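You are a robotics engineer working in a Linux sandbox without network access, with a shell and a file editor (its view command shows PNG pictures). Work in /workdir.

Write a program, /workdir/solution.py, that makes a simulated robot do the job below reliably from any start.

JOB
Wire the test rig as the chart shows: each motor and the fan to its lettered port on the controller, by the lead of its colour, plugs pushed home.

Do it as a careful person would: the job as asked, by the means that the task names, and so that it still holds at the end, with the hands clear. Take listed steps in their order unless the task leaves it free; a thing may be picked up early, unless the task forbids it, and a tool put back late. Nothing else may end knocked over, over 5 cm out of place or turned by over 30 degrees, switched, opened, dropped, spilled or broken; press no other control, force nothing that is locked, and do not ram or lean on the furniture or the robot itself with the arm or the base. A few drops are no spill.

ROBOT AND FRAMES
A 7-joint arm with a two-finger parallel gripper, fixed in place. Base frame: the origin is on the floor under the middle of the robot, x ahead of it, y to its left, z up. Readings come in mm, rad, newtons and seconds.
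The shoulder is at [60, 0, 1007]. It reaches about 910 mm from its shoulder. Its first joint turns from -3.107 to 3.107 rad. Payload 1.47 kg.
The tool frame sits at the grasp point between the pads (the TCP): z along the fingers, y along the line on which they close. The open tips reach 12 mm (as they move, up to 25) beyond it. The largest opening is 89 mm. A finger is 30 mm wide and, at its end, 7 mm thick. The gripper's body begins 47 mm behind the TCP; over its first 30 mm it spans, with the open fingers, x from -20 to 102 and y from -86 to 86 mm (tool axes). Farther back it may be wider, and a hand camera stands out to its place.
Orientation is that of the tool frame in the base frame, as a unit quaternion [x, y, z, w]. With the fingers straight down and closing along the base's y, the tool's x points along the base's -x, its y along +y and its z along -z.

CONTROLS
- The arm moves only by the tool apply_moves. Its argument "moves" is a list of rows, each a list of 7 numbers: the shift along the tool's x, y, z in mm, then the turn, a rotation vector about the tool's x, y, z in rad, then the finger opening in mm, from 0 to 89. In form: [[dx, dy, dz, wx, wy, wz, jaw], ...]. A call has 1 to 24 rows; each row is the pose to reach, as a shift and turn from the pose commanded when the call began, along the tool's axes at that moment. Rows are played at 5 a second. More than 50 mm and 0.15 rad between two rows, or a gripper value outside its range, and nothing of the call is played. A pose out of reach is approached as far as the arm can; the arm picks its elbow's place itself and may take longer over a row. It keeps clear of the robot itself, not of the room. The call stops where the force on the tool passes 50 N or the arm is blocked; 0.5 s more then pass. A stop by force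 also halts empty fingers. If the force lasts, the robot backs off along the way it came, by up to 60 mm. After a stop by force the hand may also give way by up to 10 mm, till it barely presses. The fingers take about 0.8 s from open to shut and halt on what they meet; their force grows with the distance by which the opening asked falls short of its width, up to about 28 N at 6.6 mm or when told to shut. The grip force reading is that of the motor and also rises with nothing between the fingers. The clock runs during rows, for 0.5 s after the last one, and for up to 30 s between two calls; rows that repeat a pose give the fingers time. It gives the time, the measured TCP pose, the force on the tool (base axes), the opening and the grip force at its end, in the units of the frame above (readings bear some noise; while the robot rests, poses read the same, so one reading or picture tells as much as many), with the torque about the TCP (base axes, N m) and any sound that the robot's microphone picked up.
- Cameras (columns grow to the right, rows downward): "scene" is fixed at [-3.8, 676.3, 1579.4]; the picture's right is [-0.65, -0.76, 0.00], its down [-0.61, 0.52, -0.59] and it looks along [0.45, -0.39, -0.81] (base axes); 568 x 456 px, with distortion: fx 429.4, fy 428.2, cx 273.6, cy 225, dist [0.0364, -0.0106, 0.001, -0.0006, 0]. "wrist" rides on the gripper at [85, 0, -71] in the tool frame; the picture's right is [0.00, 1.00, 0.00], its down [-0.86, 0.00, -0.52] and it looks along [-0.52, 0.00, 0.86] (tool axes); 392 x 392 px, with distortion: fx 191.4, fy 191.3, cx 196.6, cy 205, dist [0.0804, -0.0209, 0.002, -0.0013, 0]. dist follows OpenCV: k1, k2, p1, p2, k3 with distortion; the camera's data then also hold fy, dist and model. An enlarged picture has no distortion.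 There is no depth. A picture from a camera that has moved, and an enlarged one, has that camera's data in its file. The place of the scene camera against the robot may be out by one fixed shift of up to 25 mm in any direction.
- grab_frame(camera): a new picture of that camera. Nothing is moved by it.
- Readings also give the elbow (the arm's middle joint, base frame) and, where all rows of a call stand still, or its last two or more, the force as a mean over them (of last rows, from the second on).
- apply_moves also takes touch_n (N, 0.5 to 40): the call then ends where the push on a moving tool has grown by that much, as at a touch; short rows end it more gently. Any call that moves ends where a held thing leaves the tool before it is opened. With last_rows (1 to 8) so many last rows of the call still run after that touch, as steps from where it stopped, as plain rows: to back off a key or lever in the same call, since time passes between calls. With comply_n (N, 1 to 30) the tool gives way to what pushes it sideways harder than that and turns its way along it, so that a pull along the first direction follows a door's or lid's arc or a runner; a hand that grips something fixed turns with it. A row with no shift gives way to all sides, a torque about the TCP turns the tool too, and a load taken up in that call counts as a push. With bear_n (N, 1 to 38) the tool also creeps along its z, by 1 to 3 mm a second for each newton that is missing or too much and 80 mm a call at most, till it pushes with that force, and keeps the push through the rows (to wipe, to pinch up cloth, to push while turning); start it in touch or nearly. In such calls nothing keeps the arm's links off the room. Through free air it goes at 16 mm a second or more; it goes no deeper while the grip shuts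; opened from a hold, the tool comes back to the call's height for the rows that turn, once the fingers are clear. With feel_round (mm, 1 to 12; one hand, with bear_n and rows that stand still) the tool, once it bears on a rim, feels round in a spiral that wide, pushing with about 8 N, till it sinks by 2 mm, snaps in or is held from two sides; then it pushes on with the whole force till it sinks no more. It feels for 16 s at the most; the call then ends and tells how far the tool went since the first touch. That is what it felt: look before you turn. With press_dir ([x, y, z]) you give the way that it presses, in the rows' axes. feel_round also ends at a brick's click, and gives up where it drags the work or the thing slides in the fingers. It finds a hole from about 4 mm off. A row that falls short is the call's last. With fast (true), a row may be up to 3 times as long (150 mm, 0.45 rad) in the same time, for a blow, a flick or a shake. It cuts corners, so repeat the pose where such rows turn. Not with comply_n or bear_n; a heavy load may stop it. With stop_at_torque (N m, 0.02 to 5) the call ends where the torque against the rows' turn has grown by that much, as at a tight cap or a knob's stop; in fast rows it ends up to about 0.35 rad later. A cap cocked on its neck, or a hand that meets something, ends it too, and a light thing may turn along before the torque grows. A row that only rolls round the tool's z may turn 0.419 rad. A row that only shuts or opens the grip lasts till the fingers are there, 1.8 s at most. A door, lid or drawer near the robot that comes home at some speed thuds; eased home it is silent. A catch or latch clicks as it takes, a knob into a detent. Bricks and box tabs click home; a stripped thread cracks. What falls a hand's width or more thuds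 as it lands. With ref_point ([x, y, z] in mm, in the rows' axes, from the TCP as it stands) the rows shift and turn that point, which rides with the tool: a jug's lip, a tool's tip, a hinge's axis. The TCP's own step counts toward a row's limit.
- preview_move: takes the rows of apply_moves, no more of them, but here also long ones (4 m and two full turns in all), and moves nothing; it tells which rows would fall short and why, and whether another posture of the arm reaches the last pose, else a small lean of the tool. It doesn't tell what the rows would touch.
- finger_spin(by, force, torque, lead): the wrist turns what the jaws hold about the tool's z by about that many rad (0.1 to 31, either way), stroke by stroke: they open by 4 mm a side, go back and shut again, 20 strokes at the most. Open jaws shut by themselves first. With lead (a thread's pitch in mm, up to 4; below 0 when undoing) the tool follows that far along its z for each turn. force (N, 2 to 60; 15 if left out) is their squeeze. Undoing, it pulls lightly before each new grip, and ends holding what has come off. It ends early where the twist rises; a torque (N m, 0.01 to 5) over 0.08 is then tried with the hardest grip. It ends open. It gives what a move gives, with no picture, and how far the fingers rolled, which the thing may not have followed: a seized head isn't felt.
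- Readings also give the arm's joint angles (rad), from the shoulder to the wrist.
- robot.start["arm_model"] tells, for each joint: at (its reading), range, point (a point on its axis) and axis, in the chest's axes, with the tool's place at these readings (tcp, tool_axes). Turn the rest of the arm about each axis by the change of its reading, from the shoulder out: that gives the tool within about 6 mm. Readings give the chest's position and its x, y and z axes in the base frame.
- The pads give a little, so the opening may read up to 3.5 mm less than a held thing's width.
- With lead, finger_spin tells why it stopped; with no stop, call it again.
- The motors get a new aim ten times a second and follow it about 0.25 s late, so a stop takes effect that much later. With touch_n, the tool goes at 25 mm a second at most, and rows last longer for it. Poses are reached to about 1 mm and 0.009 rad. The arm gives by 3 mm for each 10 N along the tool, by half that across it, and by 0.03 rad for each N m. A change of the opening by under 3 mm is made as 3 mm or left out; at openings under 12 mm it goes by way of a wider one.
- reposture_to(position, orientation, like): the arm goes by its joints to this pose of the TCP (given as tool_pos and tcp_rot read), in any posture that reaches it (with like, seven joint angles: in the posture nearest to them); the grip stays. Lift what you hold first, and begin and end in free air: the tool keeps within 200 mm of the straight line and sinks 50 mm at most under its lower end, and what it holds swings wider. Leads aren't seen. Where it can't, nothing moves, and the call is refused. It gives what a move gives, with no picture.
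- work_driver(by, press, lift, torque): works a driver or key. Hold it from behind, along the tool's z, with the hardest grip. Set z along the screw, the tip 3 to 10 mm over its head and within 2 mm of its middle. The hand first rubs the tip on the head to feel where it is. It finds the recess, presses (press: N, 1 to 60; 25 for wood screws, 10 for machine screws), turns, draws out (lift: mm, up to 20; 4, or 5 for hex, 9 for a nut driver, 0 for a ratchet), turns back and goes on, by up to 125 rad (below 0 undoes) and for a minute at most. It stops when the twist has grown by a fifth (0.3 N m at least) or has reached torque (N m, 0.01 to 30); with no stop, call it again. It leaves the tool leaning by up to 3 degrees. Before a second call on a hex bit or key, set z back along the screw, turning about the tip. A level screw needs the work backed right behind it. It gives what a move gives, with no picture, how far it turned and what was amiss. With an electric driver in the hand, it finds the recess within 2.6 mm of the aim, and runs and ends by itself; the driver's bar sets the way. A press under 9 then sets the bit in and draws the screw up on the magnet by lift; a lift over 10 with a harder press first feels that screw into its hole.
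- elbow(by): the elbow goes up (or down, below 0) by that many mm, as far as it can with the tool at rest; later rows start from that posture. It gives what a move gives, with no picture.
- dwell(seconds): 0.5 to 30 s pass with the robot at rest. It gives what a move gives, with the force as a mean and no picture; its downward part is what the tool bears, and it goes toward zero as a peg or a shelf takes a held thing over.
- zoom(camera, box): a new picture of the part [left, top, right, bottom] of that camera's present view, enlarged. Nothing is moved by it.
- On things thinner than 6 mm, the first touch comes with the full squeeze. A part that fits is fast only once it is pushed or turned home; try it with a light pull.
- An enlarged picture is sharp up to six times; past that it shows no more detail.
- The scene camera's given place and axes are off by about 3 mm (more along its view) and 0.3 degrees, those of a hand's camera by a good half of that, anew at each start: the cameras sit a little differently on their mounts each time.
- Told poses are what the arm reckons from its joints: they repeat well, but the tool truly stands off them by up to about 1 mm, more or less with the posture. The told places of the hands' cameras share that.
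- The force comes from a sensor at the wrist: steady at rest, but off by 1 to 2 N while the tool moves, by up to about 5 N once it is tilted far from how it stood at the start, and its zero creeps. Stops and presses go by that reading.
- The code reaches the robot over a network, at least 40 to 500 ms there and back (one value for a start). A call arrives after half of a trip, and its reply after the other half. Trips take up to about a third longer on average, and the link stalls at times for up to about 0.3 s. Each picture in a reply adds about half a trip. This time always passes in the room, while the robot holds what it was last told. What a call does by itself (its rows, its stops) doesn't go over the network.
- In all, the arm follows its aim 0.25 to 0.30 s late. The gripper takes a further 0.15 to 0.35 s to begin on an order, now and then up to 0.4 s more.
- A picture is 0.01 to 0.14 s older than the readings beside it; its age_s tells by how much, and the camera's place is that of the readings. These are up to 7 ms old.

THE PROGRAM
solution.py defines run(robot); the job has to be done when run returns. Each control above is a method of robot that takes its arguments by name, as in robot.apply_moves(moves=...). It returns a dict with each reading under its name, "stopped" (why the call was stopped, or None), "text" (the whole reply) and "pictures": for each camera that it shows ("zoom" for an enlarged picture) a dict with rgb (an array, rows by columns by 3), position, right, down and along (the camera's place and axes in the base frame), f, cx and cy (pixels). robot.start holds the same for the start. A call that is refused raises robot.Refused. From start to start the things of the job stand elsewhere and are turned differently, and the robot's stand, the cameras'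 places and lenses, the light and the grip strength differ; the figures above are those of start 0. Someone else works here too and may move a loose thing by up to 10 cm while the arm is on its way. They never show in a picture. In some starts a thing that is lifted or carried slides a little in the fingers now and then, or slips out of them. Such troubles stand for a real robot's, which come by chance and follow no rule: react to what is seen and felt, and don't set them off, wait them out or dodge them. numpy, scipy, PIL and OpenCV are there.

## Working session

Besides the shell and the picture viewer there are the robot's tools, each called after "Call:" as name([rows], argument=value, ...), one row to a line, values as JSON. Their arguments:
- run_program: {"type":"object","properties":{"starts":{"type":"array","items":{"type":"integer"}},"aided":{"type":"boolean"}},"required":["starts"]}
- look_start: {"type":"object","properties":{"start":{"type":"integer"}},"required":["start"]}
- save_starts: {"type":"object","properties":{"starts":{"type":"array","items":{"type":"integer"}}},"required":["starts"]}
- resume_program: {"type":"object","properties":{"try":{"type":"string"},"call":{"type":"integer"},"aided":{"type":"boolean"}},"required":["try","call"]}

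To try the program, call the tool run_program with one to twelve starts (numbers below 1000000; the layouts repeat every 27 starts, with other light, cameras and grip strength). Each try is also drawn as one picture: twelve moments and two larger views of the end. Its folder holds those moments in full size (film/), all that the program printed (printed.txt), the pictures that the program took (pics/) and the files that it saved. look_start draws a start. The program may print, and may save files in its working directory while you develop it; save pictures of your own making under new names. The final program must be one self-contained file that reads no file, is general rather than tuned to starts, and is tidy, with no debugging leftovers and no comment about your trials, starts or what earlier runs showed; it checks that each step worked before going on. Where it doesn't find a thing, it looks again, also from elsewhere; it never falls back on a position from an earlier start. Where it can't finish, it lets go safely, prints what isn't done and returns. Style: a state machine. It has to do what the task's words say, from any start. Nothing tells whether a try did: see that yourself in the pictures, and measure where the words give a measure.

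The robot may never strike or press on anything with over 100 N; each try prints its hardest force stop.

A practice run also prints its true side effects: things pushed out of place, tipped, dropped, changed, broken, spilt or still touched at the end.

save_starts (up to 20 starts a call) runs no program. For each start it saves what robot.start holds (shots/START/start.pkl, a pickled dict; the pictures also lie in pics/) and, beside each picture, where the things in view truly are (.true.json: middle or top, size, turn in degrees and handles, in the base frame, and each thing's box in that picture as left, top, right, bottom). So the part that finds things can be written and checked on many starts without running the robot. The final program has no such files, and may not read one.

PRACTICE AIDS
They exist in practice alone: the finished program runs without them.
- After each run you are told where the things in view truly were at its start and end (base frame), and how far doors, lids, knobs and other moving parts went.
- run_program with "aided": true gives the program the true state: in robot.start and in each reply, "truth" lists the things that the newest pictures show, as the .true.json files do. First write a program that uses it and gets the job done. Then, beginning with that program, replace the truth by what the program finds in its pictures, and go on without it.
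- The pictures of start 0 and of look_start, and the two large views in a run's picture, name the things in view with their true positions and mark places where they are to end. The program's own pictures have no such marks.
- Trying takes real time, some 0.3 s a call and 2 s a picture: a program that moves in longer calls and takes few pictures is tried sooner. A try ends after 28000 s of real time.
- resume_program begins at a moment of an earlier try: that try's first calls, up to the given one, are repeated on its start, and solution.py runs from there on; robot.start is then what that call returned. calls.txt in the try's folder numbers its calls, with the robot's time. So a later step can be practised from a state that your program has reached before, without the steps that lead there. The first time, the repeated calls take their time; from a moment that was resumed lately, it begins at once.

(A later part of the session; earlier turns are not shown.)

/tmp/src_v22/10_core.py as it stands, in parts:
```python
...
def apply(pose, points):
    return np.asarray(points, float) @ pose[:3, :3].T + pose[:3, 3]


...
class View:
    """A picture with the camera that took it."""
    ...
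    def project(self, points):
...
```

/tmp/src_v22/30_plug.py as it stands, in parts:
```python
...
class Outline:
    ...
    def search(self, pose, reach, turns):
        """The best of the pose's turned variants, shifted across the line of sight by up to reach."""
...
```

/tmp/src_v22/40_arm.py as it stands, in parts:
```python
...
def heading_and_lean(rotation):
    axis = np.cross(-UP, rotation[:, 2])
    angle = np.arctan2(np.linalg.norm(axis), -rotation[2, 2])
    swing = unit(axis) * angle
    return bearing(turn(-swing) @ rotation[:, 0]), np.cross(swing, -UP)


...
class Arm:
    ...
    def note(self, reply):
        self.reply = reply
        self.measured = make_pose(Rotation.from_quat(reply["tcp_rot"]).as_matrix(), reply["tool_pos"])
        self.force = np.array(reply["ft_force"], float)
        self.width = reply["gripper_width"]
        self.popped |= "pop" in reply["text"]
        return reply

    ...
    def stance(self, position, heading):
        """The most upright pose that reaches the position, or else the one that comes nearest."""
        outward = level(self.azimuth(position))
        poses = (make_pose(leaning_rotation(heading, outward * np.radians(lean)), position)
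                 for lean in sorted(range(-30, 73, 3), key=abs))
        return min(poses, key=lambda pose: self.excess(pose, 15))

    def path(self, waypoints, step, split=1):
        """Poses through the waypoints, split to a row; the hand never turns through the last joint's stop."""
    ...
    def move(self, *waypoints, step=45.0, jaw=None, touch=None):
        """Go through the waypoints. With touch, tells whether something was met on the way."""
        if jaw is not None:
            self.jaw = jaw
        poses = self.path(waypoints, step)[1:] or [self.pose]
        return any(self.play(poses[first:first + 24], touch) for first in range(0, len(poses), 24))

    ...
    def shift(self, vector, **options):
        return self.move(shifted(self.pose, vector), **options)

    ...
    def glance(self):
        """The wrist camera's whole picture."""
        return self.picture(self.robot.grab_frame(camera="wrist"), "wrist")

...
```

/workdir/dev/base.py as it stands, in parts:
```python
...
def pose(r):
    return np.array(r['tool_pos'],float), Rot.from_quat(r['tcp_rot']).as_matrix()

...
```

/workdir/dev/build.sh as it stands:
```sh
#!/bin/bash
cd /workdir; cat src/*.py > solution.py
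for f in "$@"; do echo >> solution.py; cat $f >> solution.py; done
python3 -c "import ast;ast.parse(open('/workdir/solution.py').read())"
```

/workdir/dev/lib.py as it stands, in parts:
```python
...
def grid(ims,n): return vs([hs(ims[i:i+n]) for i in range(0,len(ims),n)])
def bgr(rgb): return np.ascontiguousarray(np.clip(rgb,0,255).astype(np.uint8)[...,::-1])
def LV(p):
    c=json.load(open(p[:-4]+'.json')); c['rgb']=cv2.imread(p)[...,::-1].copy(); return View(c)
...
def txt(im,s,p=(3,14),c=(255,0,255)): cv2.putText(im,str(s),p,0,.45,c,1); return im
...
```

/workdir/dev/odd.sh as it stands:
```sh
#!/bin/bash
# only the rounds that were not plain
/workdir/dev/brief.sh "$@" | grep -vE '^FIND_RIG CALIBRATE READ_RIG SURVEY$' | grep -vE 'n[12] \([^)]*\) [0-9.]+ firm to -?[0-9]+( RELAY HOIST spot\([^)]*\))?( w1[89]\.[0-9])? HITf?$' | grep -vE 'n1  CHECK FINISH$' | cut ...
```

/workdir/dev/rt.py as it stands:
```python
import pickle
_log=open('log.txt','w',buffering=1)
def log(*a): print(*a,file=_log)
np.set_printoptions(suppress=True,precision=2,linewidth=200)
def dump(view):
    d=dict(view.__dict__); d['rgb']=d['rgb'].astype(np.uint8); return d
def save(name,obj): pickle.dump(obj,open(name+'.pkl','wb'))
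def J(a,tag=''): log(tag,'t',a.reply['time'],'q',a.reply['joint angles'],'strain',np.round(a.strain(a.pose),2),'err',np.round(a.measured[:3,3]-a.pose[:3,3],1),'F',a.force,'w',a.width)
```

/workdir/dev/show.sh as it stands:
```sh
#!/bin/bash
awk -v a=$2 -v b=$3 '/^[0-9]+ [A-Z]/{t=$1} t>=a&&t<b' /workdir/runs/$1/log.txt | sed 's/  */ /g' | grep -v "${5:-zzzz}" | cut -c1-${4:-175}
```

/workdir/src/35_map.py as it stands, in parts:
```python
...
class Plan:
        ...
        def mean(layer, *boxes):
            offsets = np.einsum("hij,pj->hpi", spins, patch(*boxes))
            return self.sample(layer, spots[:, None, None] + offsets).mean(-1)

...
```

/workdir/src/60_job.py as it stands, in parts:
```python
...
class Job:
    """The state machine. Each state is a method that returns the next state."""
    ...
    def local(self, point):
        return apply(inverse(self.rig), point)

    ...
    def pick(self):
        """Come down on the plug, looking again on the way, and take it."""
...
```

Call:
run_program(starts=[50,77,71])

```text
start 50: the program ran to its end; ended at 2507 s after 1528 calls; force stops 0; side effects: none; picture: runs/024_start50/film.png
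truly, at the start (base frame, mm): red lead middle [307.0, 341.0, 743.0]; red plug middle [108.0, 503.0, 746.0], turned 50.0 degrees; red plug middle [508.0, 182.0, 746.0], turned -128.0 degrees; green lead middle [158.0, 459.0, 743.0]; green plug middle [4.0, 550.0, 746.0], turned 59.0 degrees; green plug middle [312.0, 367.0, 746.0], turned -121.0 degrees; blue lead middle [533.0, 109.0, 743.0]; blue plug middle [408.0, 237.0, 746.0], turned 46.0 degrees; blue plug middle [652.0, -25.0, 746.0], turned -141.0 degrees; yellow lead middle [539.0, 398.0, 743.0]; yellow plug middle [346.0, 567.0, 746.0], turned 49.0 degrees; yellow plug middle [732.0, 229.0, 746.0], turned -131.0 degrees; white lead middle [603.0, 407.0, 744.0]; white plug middle [424.0, 623.0, 747.0], turned 47.0 degrees; white plug middle [786.0, 194.0, 746.0], turned -139.0 degrees; folded green t-shirt middle [-13.0, 751.0, 771.0], turned -44.0 degrees
truly, at the end (base frame, mm): red lead middle [260.0, 323.0, 767.0]; red plug middle [447.0, 271.0, 780.0], turned -46.0 degrees; red plug middle [225.0, 494.0, 780.0], turned -45.0 degrees; green lead middle [269.0, 326.0, 759.0]; green plug middle [285.0, 433.0, 780.0], turned -45.0 degrees; green plug middle [363.0, 355.0, 780.0], turned -44.0 degrees; blue lead middle [469.0, 132.0, 758.0]; blue plug middle [553.0, 165.0, 781.0], turned 135.0 degrees; blue plug middle [476.0, 242.0, 780.0], turned -46.0 degrees; yellow lead middle [425.0, 143.0, 757.0]; yellow plug middle [391.0, 327.0, 780.0], turned -45.0 degrees; yellow plug middle [613.0, 105.0, 780.0], turned -46.0 degrees; white lead middle [419.0, 316.0, 863.0]; white plug middle [435.0, 422.0, 923.0], turned 78.0 degrees; white plug middle [391.0, 127.0, 749.0], turned -90.0 degrees;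 wiring chart middle [651.0, 413.0, 847.0], turned -27.0 degrees
Not done: the white lead

start 77: the program ran to its end; ended at 1541 s after 808 calls; force stops 0; side effects: none; picture: runs/024_start77/film.png
truly, at the start (base frame, mm): red lead middle [307.0, 341.0, 743.0]; red plug middle [108.0, 503.0, 746.0], turned 50.0 degrees; red plug middle [508.0, 182.0, 746.0], turned -128.0 degrees; green lead middle [158.0, 459.0, 743.0]; green plug middle [4.0, 550.0, 746.0], turned 59.0 degrees; green plug middle [312.0, 367.0, 746.0], turned -121.0 degrees; blue lead middle [533.0, 109.0, 743.0]; blue plug middle [408.0, 237.0, 746.0], turned 46.0 degrees; blue plug middle [652.0, -25.0, 746.0], turned -141.0 degrees; yellow lead middle [539.0, 398.0, 743.0]; yellow plug middle [346.0, 567.0, 746.0], turned 49.0 degrees; yellow plug middle [732.0, 229.0, 746.0], turned -131.0 degrees; white lead middle [603.0, 407.0, 744.0]; white plug middle [424.0, 623.0, 747.0], turned 47.0 degrees; white plug middle [786.0, 194.0, 746.0], turned -139.0 degrees
truly, at the end (base frame, mm): red lead middle [549.0, 188.0, 759.0]; red plug middle [448.0, 270.0, 781.0], turned -43.0 degrees; green lead middle [265.0, 327.0, 759.0]; green plug middle [285.0, 433.0, 780.0], turned -44.0 degrees; green plug middle [363.0, 355.0, 780.0], turned -44.0 degrees; blue lead middle [437.0, 155.0, 771.0]; blue plug middle [475.0, 243.0, 780.0], turned -48.0 degrees; blue plug middle [554.0, 165.0, 780.0], turned -46.0 degrees; yellow lead middle [426.0, 143.0, 755.0]; yellow plug middle [391.0, 327.0, 780.0], turned -44.0 degrees; yellow plug middle [614.0, 105.0, 780.0], turned -46.0 degrees; white lead middle [653.0, 222.0, 755.0]; white plug middle [566.0, 445.0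, 750.0], turned -98.0 degrees; wiring chart middle [846.0, 302.0, 882.0], turned 42.0 degrees
Not done: the red lead, the white lead

start 71: the program ran to its end; ended at 741 s after 487 calls; force stops 0; side effects: none; picture: runs/024_start71/film.png
truly, at the start (base frame, mm): red lead middle [295.0, -292.0, 743.0]; red plug middle [495.0, -131.0, 746.0], turned -51.0 degrees; red plug middle [94.0, -452.0, 746.0], turned 129.0 degrees; green lead middle [382.0, -104.0, 743.0]; green plug middle [529.0, -2.0, 746.0], turned -55.0 degrees; green plug middle [235.0, -206.0, 746.0], turned 125.0 degrees; blue lead middle [120.0, -466.0, 743.0]; blue plug middle [254.0, -348.0, 746.0], turned -49.0 degrees; blue plug middle [-11.0, -588.0, 746.0], turned 134.0 degrees; yellow lead middle [294.0, -562.0, 743.0]; yellow plug middle [475.0, -380.0, 746.0], turned -44.0 degrees; yellow plug middle [113.0, -743.0, 746.0], turned 135.0 degrees; white lead middle [384.0, -526.0, 742.0]; white plug middle [555.0, -301.0, 746.0], turned -36.0 degrees; white plug middle [212.0, -749.0, 746.0], turned 142.0 degrees; folded green t-shirt middle [716.0, 48.0, 771.0], turned -134.0 degrees
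truly, at the end (base frame, mm): red lead middle [267.0, -245.0, 755.0]; green lead middle [294.0, -225.0, 763.0]; green plug middle [398.0, -250.0, 780.0], turned -135.0 degrees; green plug middle [320.0, -327.0, 780.0], turned -135.0 degrees; blue lead middle [121.0, -407.0, 761.0]; blue plug middle [129.0, -518.0, 780.0], turned -135.0 degrees; blue plug middle [207.0, -441.0, 780.0], turned -136.0 degrees; yellow lead middle [103.0, -397.0, 755.0]; yellow plug middle [69.0, -578.0, 781.0], turned -135.0 degrees; yellow plug middle [292.0, -355.0, 781.0], turned -136.0 degrees; white lead middle [66.0, -430.0, 754.0]; white plug middle [264.0, -384.0, 780.0], turned -135.0 degrees; white plug middle [6.0, -642.0, 780.0], turned -137.0 degrees
```

```bash
cd /workdir; cat > dev/pstat.py <<'E'
import re,glob,sys,numpy as np
rows=[]
for f in sorted(sum((glob.glob('/workdir/runs/%s_*/log.txt'%p) for p in sys.argv[1:]),[])):
    held=None;w=None
    L=open(f).read().split('\n')
    for i,l in enumerate(L):
        if ' held ' in l and 'fit' in l: held=l
        if 'width' in l: w=float(l.split()[1])
        if 'PUSH' in l:
            s=np.array(re.search(r'socket \[([^\]]*)\]',l)[1].split(),float); e=np.array(re.search(r'err \[([^\]]*)\]',l)[1].split(),float)
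            it=np.array(re.search(r'intool \[([^\]]*)\]',held)[1].split(),float); p,r=map(float,re.search(r'pitch (\S+) roll (\S+)',held).groups())
            aim=float(re.search(r'aim (\S+)',l)[1]); seat=[x for x in L[i:i+4] if ' seat ' in x]
            sz=float(seat[0].split('(')[1].split()[2]) if seat and 'HIT' in l else np.nan
            rows.append((f.split('/')[3],l.split()[3],'HIT' in l,'felt' in l,aim,s[0],s[2],it[0],it[2],p,r,w,e[0],e[2],sz,float(held.split()[2])))
first=[r for r in rows if r[4]==.5]
print(len(first),'miss',sum(not r[2] for r in first),'felt',sum(r[3] for r in first))
for name,k in(('socket z',6),('tool x',7),('tool z',8),('pitch',9),('roll',10),('width',11),('match',15)):
    v=np.array([r[k] for r in first]); o=np.argsort(v)
    print(name,' | '.join('%.1f..%.1f m%d f%d'%(v[c].min(),v[c].max(),sum(not first[i][2] for i in c),sum(first[i][3] for i in c)) for c in np.array_split(o,6)))
for r in rows:
    if not r[2] or r[3] or r[4]!=.5: print(*r)
ok=[r for r in first if r[2] and not r[3]]
print('plain hits: err x',np.mean([r[12] for r in ok]).round(2),np.std([r[12] for r in ok]).round(2),'err z',np.mean([r[13] for r in ok]).round(2),np.std([r[13] for r in ok]).round(2),'socket z',np.mean([r[6] for r in ok]).round(2),np.std([r[6] for r in ok]).round(2),'seat-socket z',np.nanmean([r[14]-r[6] for r in ok]).round(2),np.nanstd([r[14]-r[6] for r in ok]).round(2))
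E
python3 dev/pstat.py 022 023
```

```text
222 miss 11 felt 24
socket z 37.2..39.0 m0 f6 | 39.0..39.3 m5 f9 | 39.3..39.6 m2 f3 | 39.6..39.9 m1 f3 | 39.9..40.1 m1 f1 | 40.1..41.3 m2 f2
tool x 6.4..8.2 m6 f6 | 8.2..8.6 m3 f5 | 8.6..8.8 m1 f4 | 8.8..9.0 m1 f4 | 9.0..9.3 m0 f1 | 9.3..10.4 m0 f4
tool z 17.8..21.3 m2 f3 | 21.3..21.6 m2 f7 | 21.6..21.8 m0 f3 | 21.8..22.0 m0 f1 | 22.0..23.4 m1 f3 | 23.6..26.9 m6 f7
pitch -14.2..3.0 m1 f5 | 3.0..3.5 m0 f2 | 3.5..3.8 m1 f4 | 3.8..4.1 m0 f4 | 4.1..4.6 m4 f6 | 4.6..12.9 m5 f3
roll -11.3..-0.3 m4 f5 | -0.2..-0.0 m2 f5 | -0.0..0.1 m1 f2 | 0.1..0.3 m0 f6 | 0.3..0.7 m0 f3 | 0.7..11.6 m4 f3
width 17.8..17.9 m0 f5 | 17.9..17.9 m1 f6 | 17.9..18.0 m2 f4 | 18.0..18.0 m1 f2 | 18.0..18.2 m1 f2 | 18.2..19.3 m6 f5
match 0.7..0.9 m7 f10 | 0.9..1.0 m0 f2 | 1.0..1.0 m1 f3 | 1.0..1.0 m3 f5 | 1.0..1.0 m0 f1 | 1.0..1.0 m0 f3
022_start39 blue True True 0.5 80.0 40.0 7.9 26.0 12.9 5.7 18.4 -0.9 1.0 41.0 0.98
022_start39 yellow False False 0.5 -39.9 39.9 8.5 24.9 9.8 -5.4 18.4 -0.3 1.0 nan 0.98
022_start39 yellow False False 2.5 -39.9 39.9 8.3 24.9 9.7 -5.0 18.4 0.0 1.2 nan 0.98
022_start39 yellow True True -1.5 -39.9 39.9 8.2 25.0 11.6 -4.7 18.4 -1.0 0.7 40.5 0.97
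022_start39 yellow True True 0.5 275.1 39.1 8.6 21.0 3.1 0.1 18.0 -0.4 2.4 40.0 0.93
022_start39 white False True 0.5 365.1 40.4 8.0 21.3 4.3 -0.6 18.0 -0.5 0.4 nan 0.92
022_start39 white False True 2.5 365.1 40.4 8.0 21.4 5.0 -0.8 18.0 -0.9 0.8 nan 0.92
022_start39 white True False -1.5 365.1 40.4 7.9 21.4 6.6 -1.0 18.0 -0.5 -0.5 40.8 0.89
022_start40 green True True 0.5 -80.0 39.2 9.0 25.2 -4.8 -0.8 18.4 -0.1 3.3 39.7 0.91
022_start42 red True True 0.5 -275.2 39.5 8.4 22.7 3.9 0.1 17.9 0.5 0.3 40.2 0.96
022_start42 yellow True True 0.5 275.6 39.0 8.3 23.4 3.5 0.1 17.9 -0.3 0.8 39.6 0.96
022_start46 yellow True True 0.5 274.9 39.7 8.7 21.3 3.5 0.2 17.9 -2.0 1.4 40.4 0.99
022_start47 yellow True True 0.5 275.3 39.9 8.8 21.3 3.6 0.0 17.9 -1.2 1.0 40.5 0.88
022_start55 yellow False True 0.5 274.9 39.2 9.0 21.5 3.6 0.0 18.1 -0.1 3.2 nan 0.99
022_start55 yellow True True 2.5 274.9 39.2 9.0 21.6 3.5 0.3 18.1 -0.1 1.4 40.0 0.92
022_start65 yellow False False 0.5 -39.8 39.6 8.1 24.2 5.0 10.0 19.3 -0.6 0.9 nan 0.87
022_start65 yellow False True 2.5 -39.8 39.6 8.0 24.4 5.6 9.3 19.3 -0.3 4.5 nan 0.89
022_start65 yellow True True -1.5 -39.8 39.6 8.0 24.7 9.9 5.5 19.3 0.9 1.6 40.4 0.95
023_start48 blue True True 0.5 80.2 39.2 7.8 22.2 2.9 0.4 17.9 -0.4 2.7 40.3 1.0
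023_start48 yellow True True 0.5 274.9 38.7 8.6 21.6 4.0 0.6 17.9 0.1 2.9 39.8 0.91
023_start49 blue True True 0.5 190.0 39.6 9.6 23.6 -10.6 -1.4 18.0 -0.3 1.9 40.5 0.82
023_start51 blue True True 0.5 189.9 39.2 9.5 21.3 2.8 0.2 17.9 -0.3 1.4 40.2 1.0
023_start51 green True True 0.5 -190.0 38.2 9.9 21.9 3.1 -0.2 17.9 -0.9 2.2 38.9 0.98
023_start51 yellow True True 0.5 -40.0 38.0 9.5 21.7 4.3 0.3 17.9 -1.1 2.8 39.1 0.97
023_start52 yellow True True 0.5 275.1 39.4 8.9 21.6 4.0 0.4 17.9 -0.3 1.4 40.2 1.0
023_start52 white False True 0.5 0.1 39.5 7.5 18.0 9.9 1.9 17.9 -0.7 3.7 nan 0.79
023_start52 white True True 2.5 0.1 39.5 7.7 18.6 17.9 2.5 17.9 1.2 1.1 40.4 0.96
023_start53 yellow False True 0.5 -40.0 40.4 6.8 18.2 4.8 -0.2 17.9 -1.2 -4.2 nan 0.71
023_start53 yellow False True 0.5 274.8 39.2 8.6 25.2 2.6 -0.1 17.9 -1.6 3.5 nan 0.98
023_start53 yellow True False 2.5 274.8 39.2 8.5 25.4 3.2 -0.3 17.9 -0.3 2.3 40.1 0.98
023_start53 white True True 0.5 364.8 38.6 9.2 21.5 4.3 0.1 17.9 0.6 2.5 39.7 0.99
023_start56 green False True 0.5 -79.9 39.1 8.2 25.2 4.2 -10.9 18.7 -5.8 6.0 nan 0.91
023_start56 green True False 2.5 -79.9 39.1 7.6 24.8 6.4 -0.5 18.7 0.2 0.5 39.9 0.99
023_start58 red False False 0.5 40.0 39.3 7.8 22.8 4.7 6.1 18.2 1.6 -0.5 nan 0.98
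023_start58 red False False 2.5 40.0 39.3 7.8 22.9 5.6 4.2 18.2 0.7 1.3 nan 0.97
023_start58 red True False -1.5 40.0 39.3 7.6 22.8 6.4 3.2 18.2 0.6 0.4 39.9 0.95
023_start58 white False True 0.5 -0.1 39.2 8.1 24.9 4.4 -11.3 18.9 1.0 3.5 nan 0.88
023_start59 green False True 0.5 -79.9 39.2 8.2 26.3 4.5 11.6 18.7 -1.9 3.4 nan 0.91
023_start59 green False True 2.5 -79.9 39.2 8.1 26.8 7.7 8.2 18.7 -1.5 4.5 nan 0.99
023_start72 yellow True True 0.5 275.1 38.8 8.5 21.8 4.0 -0.1 17.9 -2.6 0.4 39.4 1.0
plain hits: err x 0.1 0.43 err z 0.38 0.51 socket z 39.6 0.59 seat-socket z 0.66 0.15
```

```bash
cd /workdir; W=400 dev/brief.sh 024_start50 024_start77 | cut -c1-330 | grep -v "^[0-9]* [0-9]* \(green\|blue\|red\) n. (.*HIT$" | head -90; dev/odd.sh 024_start71
```

```text
== 024_start50
FIND_RIG CALIBRATE READ_RIG SURVEY
170 03 blue n2 (36 -64 h-174) 3.7 firm to 79 w19.1 MISS aim 0.5  err [  0.9 -14.9   0.4] F [-0. -0.  0.] [(6, 7.0), (8, 5.8), (11, 4.9), (14, 4.5), (18, 4.0), (22, 3.5), (0, 14.9), 't8'] MISS aim 2.5  err [  1.8 -15.1   1.7] F [ 0.  0. -0.] [(4, 6.7), (7, 5.6), (12, 4.5), (16, 4.0), (18, 4.0), (21, 3.6), (0, 15.1), 't8'] HITf
234 04 blue n1 (354 -84 h24) 2.4 firm to 189 HIT [fit025 seat 0.74]
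311 06 red n1 (126 -36 h24) 7.0 weak to 39 UNHOOK PUT_DOWN
395 08 yellow n2 (-240 126 h-174) 0.0 firm to -39 RELAY HOIST spot(360 -100) HIT
485 09 yellow n1 (370 -102 h18) 0.0 firm to 275 HIT
524 10 white n2 (-224 222 h-174) 1.5 firm to 0 SNAG DRAW_CLEAR
563 11 white n2 (-250 122 h-156) 0.0 firm to 0 SNAG DRAW_CLEAR
603 12 white n2 (-232 138 h-174) 6.0 weak to 0 SNAG <'the plug is not where it was')> RECOVER LET_GO
628 13 white n2 (-230 140 h-174) 10.4 weak to 0 SNAG <'the plug is not where it was')> RECOVER LET_GO
653 14 white n2 (-232 138 h-174) 14.0 weak to 0 SNAG <'the plug is not where it was')> RECOVER LET_GO
680 15 white n2 (242 176 h6) 0.0 firm to 0 SNAG DRAW_CLEAR
721 16 white n2 (296 142 h6) 0.0 firm to 365 RELAY HOIST spot(430 -100) HIT
828 17 white n1  UNPLUG <847.6 ['heard: pop']> HOIST spot(370 -100) HIT
912 18 white n0  UNPLUG <938.8 ['heard: pop']> HOIST spot(430 -100) HIT
1002 19 white n0  UNPLUG <1029.6 ['heard: pop']> HOIST spot(310 -110) MISSf aim 0.5 felt err [  0.3 -15.8   4.1] F [ 0.  1. -0.] [(8, 8.1), (-3, 0.4), (2, 0.3), (7, 0.1), (11, -0.1), (17, -0.3), (20, -0.8), (23, -1.1), (-1, 15.8), 't13'] [fit086 held 0.79] HIT
1106 20 white n0  UNPLUG <1134.9 ['heard: pop']> HOIST spot(370 -100) HIT
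1198 21 white n0  UNPLUG <1223.6 ['heard: pop']> HOIST spot(430 -100) HIT
1287 22 white n1  UNPLUG <1310.5 ['heard: pop']> HOIST spot(310 -110) HIT
1374 23 white n1  UNPLUG <1395.8 ['heard: pop']> HOIST spot(370 -100) MISSf aim 0.5 felt err [  0.1 -14.7   2.9] F [-0.  1. -0.] [(7, 8.6), (0, 2.4), (5, 2.2), (11, 2.1), (15, 1.9), (15, 0.2), (20, -0.3), (23, -0.4), (-1, 14.7), 't12'] HIT
1472 24 white n1  UNPLUG <1494.2 ['heard: pop']> HOIST spot(120 -80) HIT
1559 25 white n1  UNPLUG <1580.7 ['heard: pop']> HOIST spot(430 -100) HIT
1645 26 white n0  UNPLUG <1673.2 ['heard: pop']> HOIST spot(-90 -100) HIT
1736 27 white n0  UNPLUG <1764.5 ['heard: pop']> [fit118 held 0.79] HOIST spot(180 -80) HIT
1828 28 white n0  UNPLUG <1855.8 ['heard: pop']> HOIST spot(20 -70) HIT
1920 29 white n0  UNPLUG <1948.4 ['heard: pop']> HOIST spot(30 -70) MISS aim 0.5  err [  1.  -14.7   1. ] F [0. 0. 0.] [(4, 6.5), (6, 4.9), (9, 4.1), (12, 3.6), (14, 3.0), (16, 2.6), (20, 2.4), (19, 0.4), (22, 0.2), (0, 14.7), 't11'] HIT
2025 30 white n1  CHECK <2028.4 ['heard: pop']> [fit132 seat 0.78] [fit134 seat 0.00] [fit135 seat 0.00] [fit136 seat 0.00] [fit137 seat 0.00] [fit138 seat 0.00] [fit139 seat 0.00] [fit140 seat 0.41] [fit141 seat 0.39] [fit142 seat 0.28]
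2046 31 red n0  UNPLUG <2074.8 ['heard: pop']> HOIST <2084.2 ['heard: pop']> spot(-360 -100) MISS aim 0.5  err [  1.6 -15.5   1.5] F [-0.  1.  1.] [(10, 7.3), (12, 6.1), (16, 5.8), (18, 4.5), (22, 4.4), (26, 4.0), (-1, 15.5), 't9'] MISS aim 2.5  err [  1.5 -14.9   2.5] F [0. 0. 0.] [(6, 7.4), (8, 5.5), (11, 4.8), (15, 3.8), (17,
2156 32 red n1  CHECK [fit151 seat 0.78]
2167 33 red n1 (-340 -112 h-150) 0.0 firm to -274 w20.8 PUT_DOWN
2234 35 blue n2  RAKE <2252.6 ['heard: pop']>
2259 36 blue n2  CHECK [fit169 seat 0.75]
2354 38 blue n1  CHECK [fit179 seat 0.73] [fit181 seat 0.77]
2368 39 blue n1 (328 -112 h-24) 3.0 firm to 189 w11.9 PUT_DOWN
2411 40 blue n1 (374 -98 h-24) 2.9 firm to 189 w11.9 PUT_DOWN
2491 42 blue n1  CHECK [fit201 seat 0.75] FINISH
== 024_start77
FIND_RIG CALIBRATE READ_RIG SURVEY
374 06 red n1 (138 -32 h12) 7.5 weak to 39 UNHOOK PUT_DOWN
414 07 red n1 (40 -84 h12) 0.0 firm to 39 <'the plug is not where it was')> RECOVER LET_GO
440 08 red n1 (42 -82 h12) 4.0 firm to 39 <'the plug is not where it was')> RECOVER LET_GO
456 09 red n1 (42 -82 h12) 8.0 firm to 39 <'the plug is not where it was')> RECOVER LET_GO
471 10 red n1  UNPLUG <489.1 ['heard: pop']> HOIST spot(-360 -100) HIT
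558 11 red n1 (-358 -116 h138) 0.0 firm to -274 <'the plug is not where it was')> RECOVER LET_GO
576 12 red n1 (-358 -116 h138) 4.0 firm to -274 <'the plug is not where it was')> RECOVER LET_GO
590 13 yellow n2 (-240 128 h180) 0.0 firm to -40 RELAY HOIST spot(360 -100) HIT
694 14 yellow n1 (368 -110 h18) 0.0 firm to 274 HIT
743 15 white n2 (-224 222 h180) 0.8 firm to 0 SNAG DRAW_CLEAR
796 16 white n2 (-250 122 h-162) 0.0 firm to 0 SNAG DRAW_CLEAR
850 17 white n2 (-230 132 h-168) 6.0 weak to 0 SNAG <'the plug is not where it was')> RECOVER LET_GO
883 18 white n2 (-230 134 h-168) 10.0 weak to 0 SNAG <'the plug is not where it was')> RECOVER LET_GO
916 19 white n2 (-230 132 h-168) 14.0 weak to 0 SNAG <'the plug is not where it was')> RECOVER LET_GO
950 20 white n2 (248 178 h6) 0.0 firm to 0 SNAG DRAW_CLEAR
999 21 white n2 (244 116 h-0) 0.0 firm to 364 RELAY HOIST spot(430 -100) HIT
1124 22 white n1 (338 -62 h138) 0.0 firm to 364 <'the plug is not where it was')> RECOVER LET_GO
1142 23 red n1 (-358 -116 h138) 8.0 firm to -274 <'the plug is not where it was')> RECOVER LET_GO
1163 24 red n1  UNPLUG <1180.1 ['heard: pop']> HOIST spot(120 -100) HIT
1250 25 red n1 (160 -122 h36) 5.9 firm to 39 <'the plug is not where it was')> RECOVER LET_GO
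1267 26 red n1 (160 -124 h24) 9.0 firm to 39 <'the plug is not where it was')> RECOVER LET_GO
1282 27 red n1 (160 -124 h30) 12.3 firm to 39 <'the plug is not where it was')> RECOVER LET_GO
1298 28 red n1  UNPLUG <1314.9 ['heard: pop']> HOIST spot(-300 -100) HIT
1384 29 red n1 (-306 -110 h126) 0.3 firm to -274 w12.0 PUT_DOWN
1422 30 red n1 (-354 -88 h156) 0.0 firm to -274 w12.0 PUT_DOWN
1460 31 white n0  UNPLUG <1495.3 ['heard: pop']> HOIST <1501.0 stopped in row 14: the held thing left the tool; the commanded pose is no> <'stopped in row 14: the held thing left the tool; the commanded pose is now the > RECOVER LET_GO
1504 32 white n1 (-10 242 h-150) 3.0 firm to 0 RELAY <'the plug is not where it was')> RECOVER LET_GO FINISH
== 024_start71
139 03 blue n2 (338 -62 h0) 0.6 firm to 189 RELAY HOIST spot(300 -100) PUT_DOWN
536 10 white n2 (292 210 h6) 2.3 firm to 0 SNAG DRAW_CLEAR
```

View /workdir/runs/024_start77/film.png

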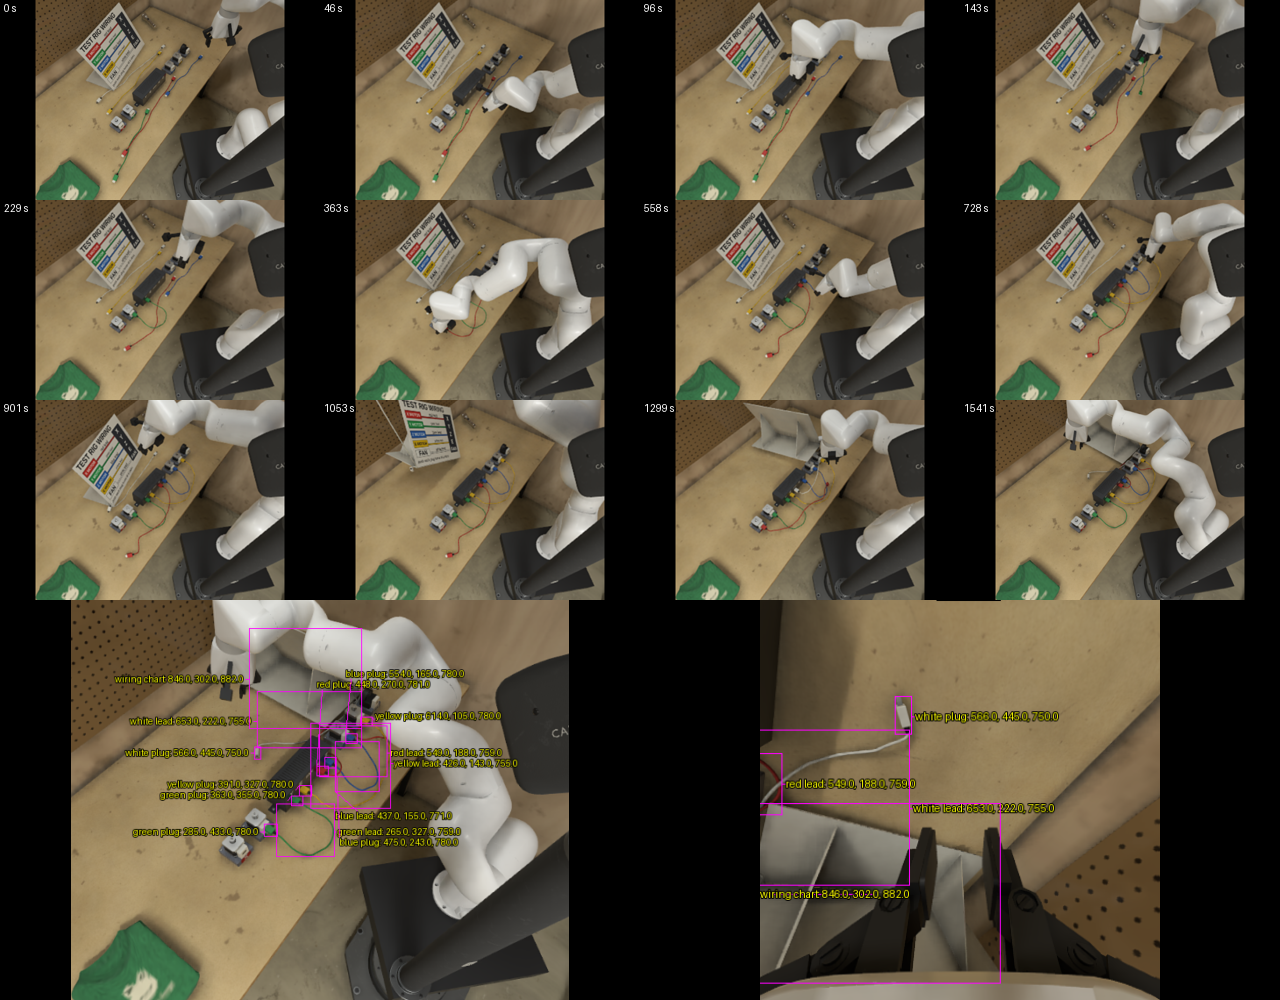

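```bash
cd /workdir; python3 - <<'E'
exec(open('/workdir/dev/lib.py').read())
ims=[txt(cv2.imread('runs/024_start%d/plan%02d.jpg'%(s,n))[60:330,230:930],(s,n)) for s,n in ((50,10),(50,11),(50,12),(50,16),(77,15),(77,16),(77,17),(77,21))]
cv2.imwrite('v/a.png',grid(ims,2))
E
dev/show.sh 024_start77 414 440 200; dev/show.sh 024_start77 558 576 200;  python3 -c "
import json
" ; grep -n "draw_clear" runs/024_start50/joints.txt | cut -c1-150 | head
```

```text
414 CHOOSE red
 plan07 red ['(40.0 -84.0 6.0 h12 u0 r0)'] take (40.0 -84.0 6.0 h12 u0 r0) cost 0.0 firm to 39 
418 PICK red
 fit034 look 0.70 (42.4 -85.0 14.7 h11 u3 r116) moved [ 2.2 -1.5 8.7] intool [ 5.9 0.3 102.8] pitch 1.2 roll -63.7
 fit035 look 0.68 (41.0 -85.2 11.8 h11 u2 r118) moved [-1.6 -2.6 1.1] intool [ 6.7 -0.1 54.8] pitch 4.6 roll -61.6
 fit036 look 0.49 (41.2 -87.3 7.9 h12 u0 r-157) moved [-0.4 -2.4 3.7] intool [ 8.1 1.9 22.7] pitch 6.5 roll 23.0
 SETBACK Setback('the plug is not where it was') 
436 RECOVER red
436 LET_GO red
558 CHOOSE red
 plan11 red ['(-358.0 -116.0 6.0 h138 u0 r0)'] take (-358.0 -116.0 6.0 h138 u0 r0) cost 0.0 firm to -274 
564 PICK red
 fit043 look 0.60 (-361.7 -118.2 8.7 h139 u-14 r90) moved [1.3 4.1 2.7] intool [ 6. -5.4 106. ] pitch 17.7 roll -72.3
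 SETBACK Setback('the plug is not where it was') 
572 RECOVER red
572 LET_GO red
288:558.4 draw_clear 0.998 0.702 0.148 1.607 -0.23 0.773 -1.129 | 343.0 560.0 785.0 | 534.37 -1.27 | 177.0 197.0 1196.9 | 0.363 0.931 0.034 0.036
289:559.7 draw_clear 1.002 0.735 0.143 1.609 -0.241 0.742 -1.122 | 343.0 561.0 767.0 | 534.18 -1.27 | 180.0 201.9 1189.0 | 0.363 0.931 0.034 0.036
290:561.0 draw_clear 1.0 0.735 0.145 1.609 -0.239 0.74 -1.122 | 344.0 560.0 767.0 | 534.09 -1.27 | 181.1 201.9 1189.1 | 0.363 0.931 0.034 0.036
291:562.0 draw_clear 0.993 0.677 0.159 1.618 -0.23 0.792 -1.127 | 341.0 559.0 797.0 | 532.42 -1.27 | 175.0 191.9 1203.1 | 0.363 0.931 0.034 0.036
292:563.2 draw_clear 0.942 0.621 0.218 1.471 -0.147 1.056 -1.208 | 340.0 559.0 871.0 | 558.35 -1.29 | 175.8 178.0 1214.8 | 0.362 0.932 0.004 0.001
309:597.4 draw_clear 1.077 0.771 0.103 1.473 -0.363 0.925 -1.391 | 353.0 563.0 784.0 | 556.31 -1.6 | 170.0 215.1 1181.2 | 0.186 0.977 -0.021 0.106
310:598.9 draw_clear 1.077 0.789 0.105 1.47 -0.37 0.913 -1.382 | 352.0 564.0 776.0 | 556.69 -1.59 | 170.7 218.0 1177.2 | 0.186 0.977 -0.021 0.106
311:599.8 draw_clear 1.075 0.787 0.105 1.47 -0.368 0.915 -1.386 | 353.0 564.0 777.0 | 556.9 -1.59 | 170.9 217.0 1176.9 | 0.186 0.977 -0.021 0.105
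312:601.0 draw_clear 1.075 0.787 0.105 1.471 -0.368 0.911 -1.384 | 353.0 564.0 777.0 | 556.46 -1.59 | 171.0 217.9 1176.9 | 0.186 0.977 -0.021 0.105
313:602.0 draw_clear 1.077 0.738 0.119 1.464 -0.36 0.969 -1.391 | 347.0 566.0 806.0 | 557.65 -1.59 | 166.0 211.1 1188.9 | 0.186 0.977 -0.02 0.105
```

View /workdir/v/a.png

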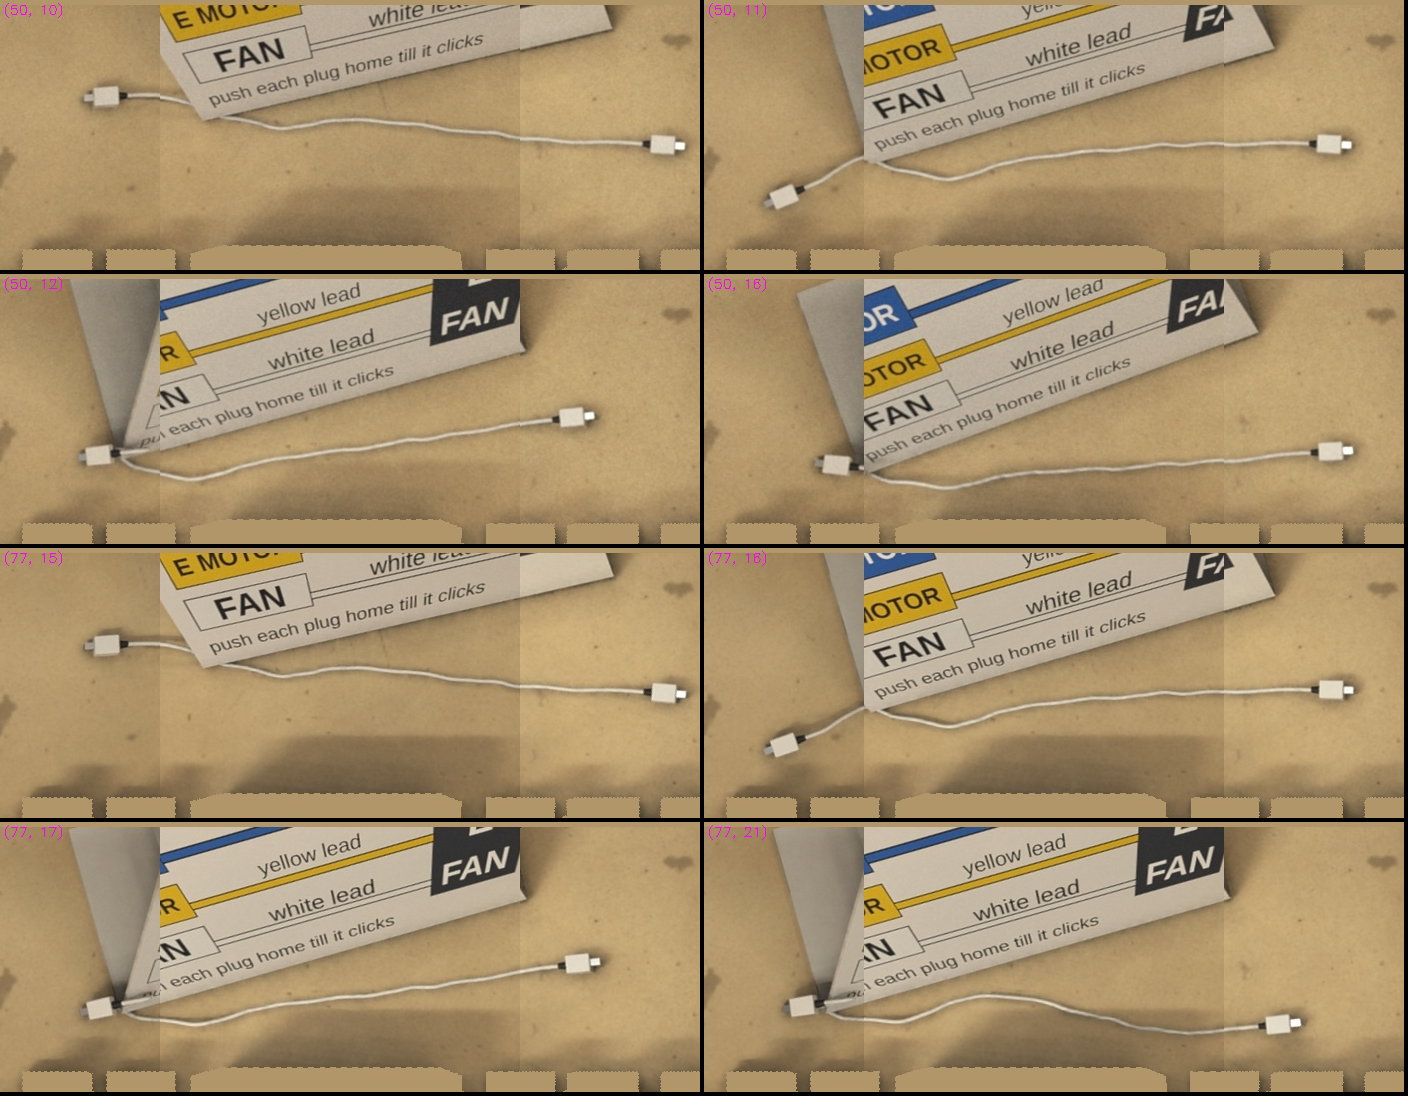

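```bash
cd /workdir; cat dev/x_land.py | head -40; cat > dev/x_snag.py <<'E'
def shot(job,name):
    v=View(job.robot.grab_frame(camera='scene')['pictures']['scene'])
def run(robot):
    job=Job(robot); state=job.find_rig
    while state!=job.choose: state=state()
    job.leads=[l for l in job.leads if l.colour in('white','yellow')]
    lead=job.lead=job.leads[-1]
    save('state',dict(rig=job.rig,lens=job.arm.lens_error,mounts=job.arm.mounts))
    job.plug=min(lead.plugs,key=lambda p:job.local(p[:3,3])[0]); job.errand=None; job.socket=lead.sockets[0]
    job.pick(); arm=job.arm
    save('state2',dict(rig=job.rig,lens=job.arm.lens_error,mounts=job.arm.mounts,held=job.held))
    def F(tag):
        r=robot.dwell(seconds=1); arm.note(r); log(tag,np.round(job.local(arm.pose[:3,3])),'F',np.round(arm.force@job.rig[:3,:3],2),'w',arm.width,[ (t['name'],np.round(job.local(t['centre'])),t.get('yaw'),t.get('tilt')) for t in r.get('truth',[]) if 'chart' in t['name']])
    F('picked')
    arm.move(arm.stance(apply(job.rig,[-190,150,110]),heading_and_lean(arm.pose[:3,:3])[0]),step=10); F('a')
    for k in range(22):
        arm.shift(job.rig[:3,:3]@[0,-10,0],step=5); F('step')
        if np.linalg.norm(arm.force)>30: break
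        if k%3==0: shot(job,k)
    arm.glance(); shot(job,0)
E
dev/build.sh dev/rt.py dev/trace.py dev/x_snag.py
```

```text
class Done(BaseException): pass
Job.rank=lambda self,lead:(lead.colour!=('yellow' if self.leads[3].plugs and abs(self.local(self.leads[3].plugs[0][:3,3])[0]+self.local(self.leads[3].plugs[1][:3,3])[0])<80 else 'white'))
def probe(tag,n):
    j=JOB[0]; out=[]
    for i in range(n):
        r=j.robot.grab_frame(camera='scene'); T=r['truth']; T=T['things'] if isinstance(T,dict) else T
        ps=[j.local(np.array(t['centre'])) for t in T if t['name'].startswith(j.lead.colour+' plug')]
        ps=[p for p in ps if np.linalg.norm(p-j.local(j.arm.pose[:3,3]))>60]
        out.append((' '.join('%d'%v for v in ps[0]) if ps else '-'))
    a=j.arm; h,lean=heading_and_lean(j.rig[:3,:3].T@a.pose[:3,:3])
    held=a.pose@j.held; reach,_=hanging(held[:3,:3],j.lead.length)
    log('   P',tag,'tool',np.round(j.local(a.pose[:3,3])),'h%d'%np.degrees(h),'lean',np.round(np.degrees(lean[:2])),'pred',np.round(j.local(held[:3,3]+reach)),out)
_play=Arm.play
def play(self,poses,touch=None):
    t0=self.reply['time']
    r=_play(self,poses,touch)
    if _cur[0] in('hoist','lay','pay_out','insert'): probe('%s %drows %.1fs'%(_cur[0],len(poses),self.reply['time']-t0),1)
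    return r
Arm.play=play
_rel=Job.release
def release(self):
    probe('seated',1); r=_rel(self)
    self.lead.rounds=99
    raise Done()
    return r
Job.release=release
_run=run
def run(robot):
    try: _run(robot)
    except Done: pass
```

Call:
run_program(starts=[77], aided=true)

```text
start 77: the program ran to its end; ended at 200 s after 136 calls; force stops 0; side effects: wi white lead a is still touched; picture: runs/025_start77/film.png
truly, at the start (base frame, mm): red lead middle [307.0, 341.0, 743.0]; red plug middle [108.0, 503.0, 746.0], turned 50.0 degrees; red plug middle [508.0, 182.0, 746.0], turned -128.0 degrees; green lead middle [158.0, 459.0, 743.0]; green plug middle [4.0, 550.0, 746.0], turned 59.0 degrees; green plug middle [312.0, 367.0, 746.0], turned -121.0 degrees; blue lead middle [533.0, 109.0, 743.0]; blue plug middle [408.0, 237.0, 746.0], turned 46.0 degrees; blue plug middle [652.0, -25.0, 746.0], turned -141.0 degrees; yellow lead middle [539.0, 398.0, 743.0]; yellow plug middle [346.0, 567.0, 746.0], turned 49.0 degrees; yellow plug middle [732.0, 229.0, 746.0], turned -131.0 degrees; white lead middle [603.0, 407.0, 744.0]; white plug middle [424.0, 623.0, 747.0], turned 47.0 degrees; white plug middle [786.0, 194.0, 746.0], turned -139.0 degrees
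truly, at the end (base frame, mm): red lead middle [307.0, 341.0, 743.0]; red plug middle [108.0, 503.0, 746.0], turned 50.0 degrees; red plug middle [508.0, 182.0, 746.0], turned -128.0 degrees; green lead middle [158.0, 459.0, 743.0]; green plug middle [4.0, 550.0, 746.0], turned 59.0 degrees; blue lead middle [533.0, 109.0, 743.0]; blue plug middle [408.0, 237.0, 746.0], turned 46.0 degrees; yellow lead middle [527.0, 400.0, 742.0]; yellow plug middle [340.0, 572.0, 746.0], turned 48.0 degrees; yellow plug middle [715.0, 228.0, 746.0], turned -127.0 degrees; white lead middle [477.0, 384.0, 766.0]; white plug middle [238.0, 402.0, 831.0], turned 48.0 degrees; white plug middle [714.0, 256.0, 746.0], turned -126.0 degrees; wiring chart middle [570.0, 520.0, 896.0], turned -4.0 degrees; folded green t-shirt middle [-13.0, 751.0, 771.0], turned -44.0 degrees
```

```bash
cd /workdir; tail -32 runs/025_start77/log.txt | cut -c1-200; python3 - <<'E'
exec(open('/workdir/dev/lib.py').read())
TR=L('dev/rigs_true.pkl'); rig=TR[23]
ims=[]
for p in sorted(glob.glob('runs/025_start77/pics/*scene.png'))[1:]:
    v=LV(p); q=v.project(apply(rig,[-150,120,30])); M=np.array([[3,0,200-q[0]*3],[0,3,200-q[1]*3]])
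    ims.append(txt(cv2.warpAffine(bgr(v.rgb),M,(400,400),flags=cv2.INTER_CUBIC),os.path.basename(p)))
cv2.imwrite('v/a.png',grid(ims,4))
E
```

```text
   fit002 look 0.91 (-225.6 220.2 6.8 h-178 u-6 r1) moved [0.1 0.1 0.1] intool [ 9.1  0.5 20.3] pitch 3.7 roll -5.9
   width 18.5 tool (-217.3 218.0 27.4 h-178 u-2 r175)
   fit003 held 0.92 (-227.6 217.9 66.6 h-179 u-6 r-1) moved [ 0.3  0.8 -0.3] intool [ 9.3 -0.8 20.6] pitch 3.2 roll -3.7
picked [-219.  217.   88.] F [-0.14  0.14 -0.3 ] w 18.5 [('wiring chart', array([ 30., 344., 133.]), -37.0, 0)]
a [-190.  150.  110.] F [ 0.07  0.21 -1.3 ] w 18.5 [('wiring chart', array([ 32., 304., 139.]), -27.0, 2)]
step [-190.  140.  110.] F [ 0.21  0.35 -1.4 ] w 18.5 [('wiring chart', array([ 31., 299., 139.]), -26.0, 2)]
step [-190.  130.  110.] F [ 0.07  0.21 -1.5 ] w 18.5 [('wiring chart', array([ 26., 290., 139.]), -25.0, 2)]
step [-190.  120.  110.] F [ 0.21  0.5  -1.4 ] w 18.5 [('wiring chart', array([ 26., 286., 139.]), -24.0, 2)]
step [-190.  110.  110.] F [-0.28  0.28 -1.5 ] w 18.5 [('wiring chart', array([ 20., 275., 139.]), -23.0, 2)]
step [-190.  100.  110.] F [ 0.14  0.28 -1.2 ] w 18.5 [('wiring chart', array([ 17., 269., 139.]), -22.0, 2)]
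step [-190.   90.  110.] F [ 0.14  0.14 -1.3 ] w 18.5 [('wiring chart', array([ 12., 258., 139.]), -21.0, 2)]
step [-190.   80.  110.] F [ 0.42  0.28 -1.7 ] w 18.5 [('wiring chart', array([ 12., 255., 139.]), -20.0, 2)]
step [-190.   70.  110.] F [ 0.35  0.35 -1.5 ] w 18.5 [('wiring chart', array([  7., 246., 139.]), -19.0, 2)]
step [-190.   60.  110.] F [ 0.14  0.57 -1.2 ] w 18.5 [('wiring chart', array([  7., 244., 140.]), -19.0, 2)]
step [-190.   50.  110.] F [ 0.35  0.92 -1.6 ] w 18.5 [('wiring chart', array([  6., 242., 141.]), -18.0, 2)]
step [-190.   40.  110.] F [ 0.21  1.06 -1.5 ] w 18.5 [('wiring chart', array([  3., 236., 142.]), -18.0, 3)]
step [-190.   30.  110.] F [ 0.35  1.49 -1.5 ] w 18.5 [('wiring chart', array([ -0., 234., 144.]), -18.0, 3)]
step [-190.   20.  110.] F [ 0.14  1.7  -1.4 ] w 18.5 [('wiring chart', array([ -3., 233., 146.]), -18.0, 4)]
step [-190.   10.  110.] F [ 0.14  2.12 -1.5 ] w 18.0 [('wiring chart', array([ -6., 232., 149.]), -18.0, 4)]
step [-190.   -0.  110.] F [ 0.14  3.39 -1.9 ] w 18.0 [('wiring chart', array([-12., 233., 151.]), -16.0, 5)]
step [-190.  -10.  110.] F [ 0.14  2.83 -1.1 ] w 18.0 [('wiring chart', array([-23., 239., 153.]), -13.0, 6)]
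step [-190.  -20.  110.] F [ 0.42  5.37 -2.4 ] w 18.0 [('wiring chart', array([-29., 239., 154.]), -11.0, 6)]
step [-190.  -30.  110.] F [ 0.99  6.79 -3.  ] w 18.0 [('wiring chart', array([-47., 250., 156.]), -4.0, 7)]
   FORCE 186.4 [11.8  7.9 -6.4]
step [-190.  -40.  110.] F [ 1.83  9.48 -4.5 ] w 18.5 [('wiring chart', array([-48., 251., 156.]), -4.0, 7)]
   FORCE 190.2 [11.9  8.2 -6. ]
   FORCE 192.1 [11.5  8.1 -6.1]
step [-190.  -50.  110.] F [ 2.4  13.86 -6.1 ] w 18.0 [('wiring chart', array([-48., 251., 156.]), -4.0, 7)]
   FORCE 193.5 [18.5 13.5 -9.4]
step [-190.  -60.  110.] F [ 1.48 10.82 -4.4 ] w 18.0 [('wiring chart', array([-49., 251., 156.]), -4.0, 7)]
   FORCE 196.7 [13.4  9.6 -6.5]
step [-190.  -70.  110.] F [ 1.27  7.92 -3.1 ] w 18.0 [('wiring chart', array([-49., 251., 156.]), -4.0, 7)]
```

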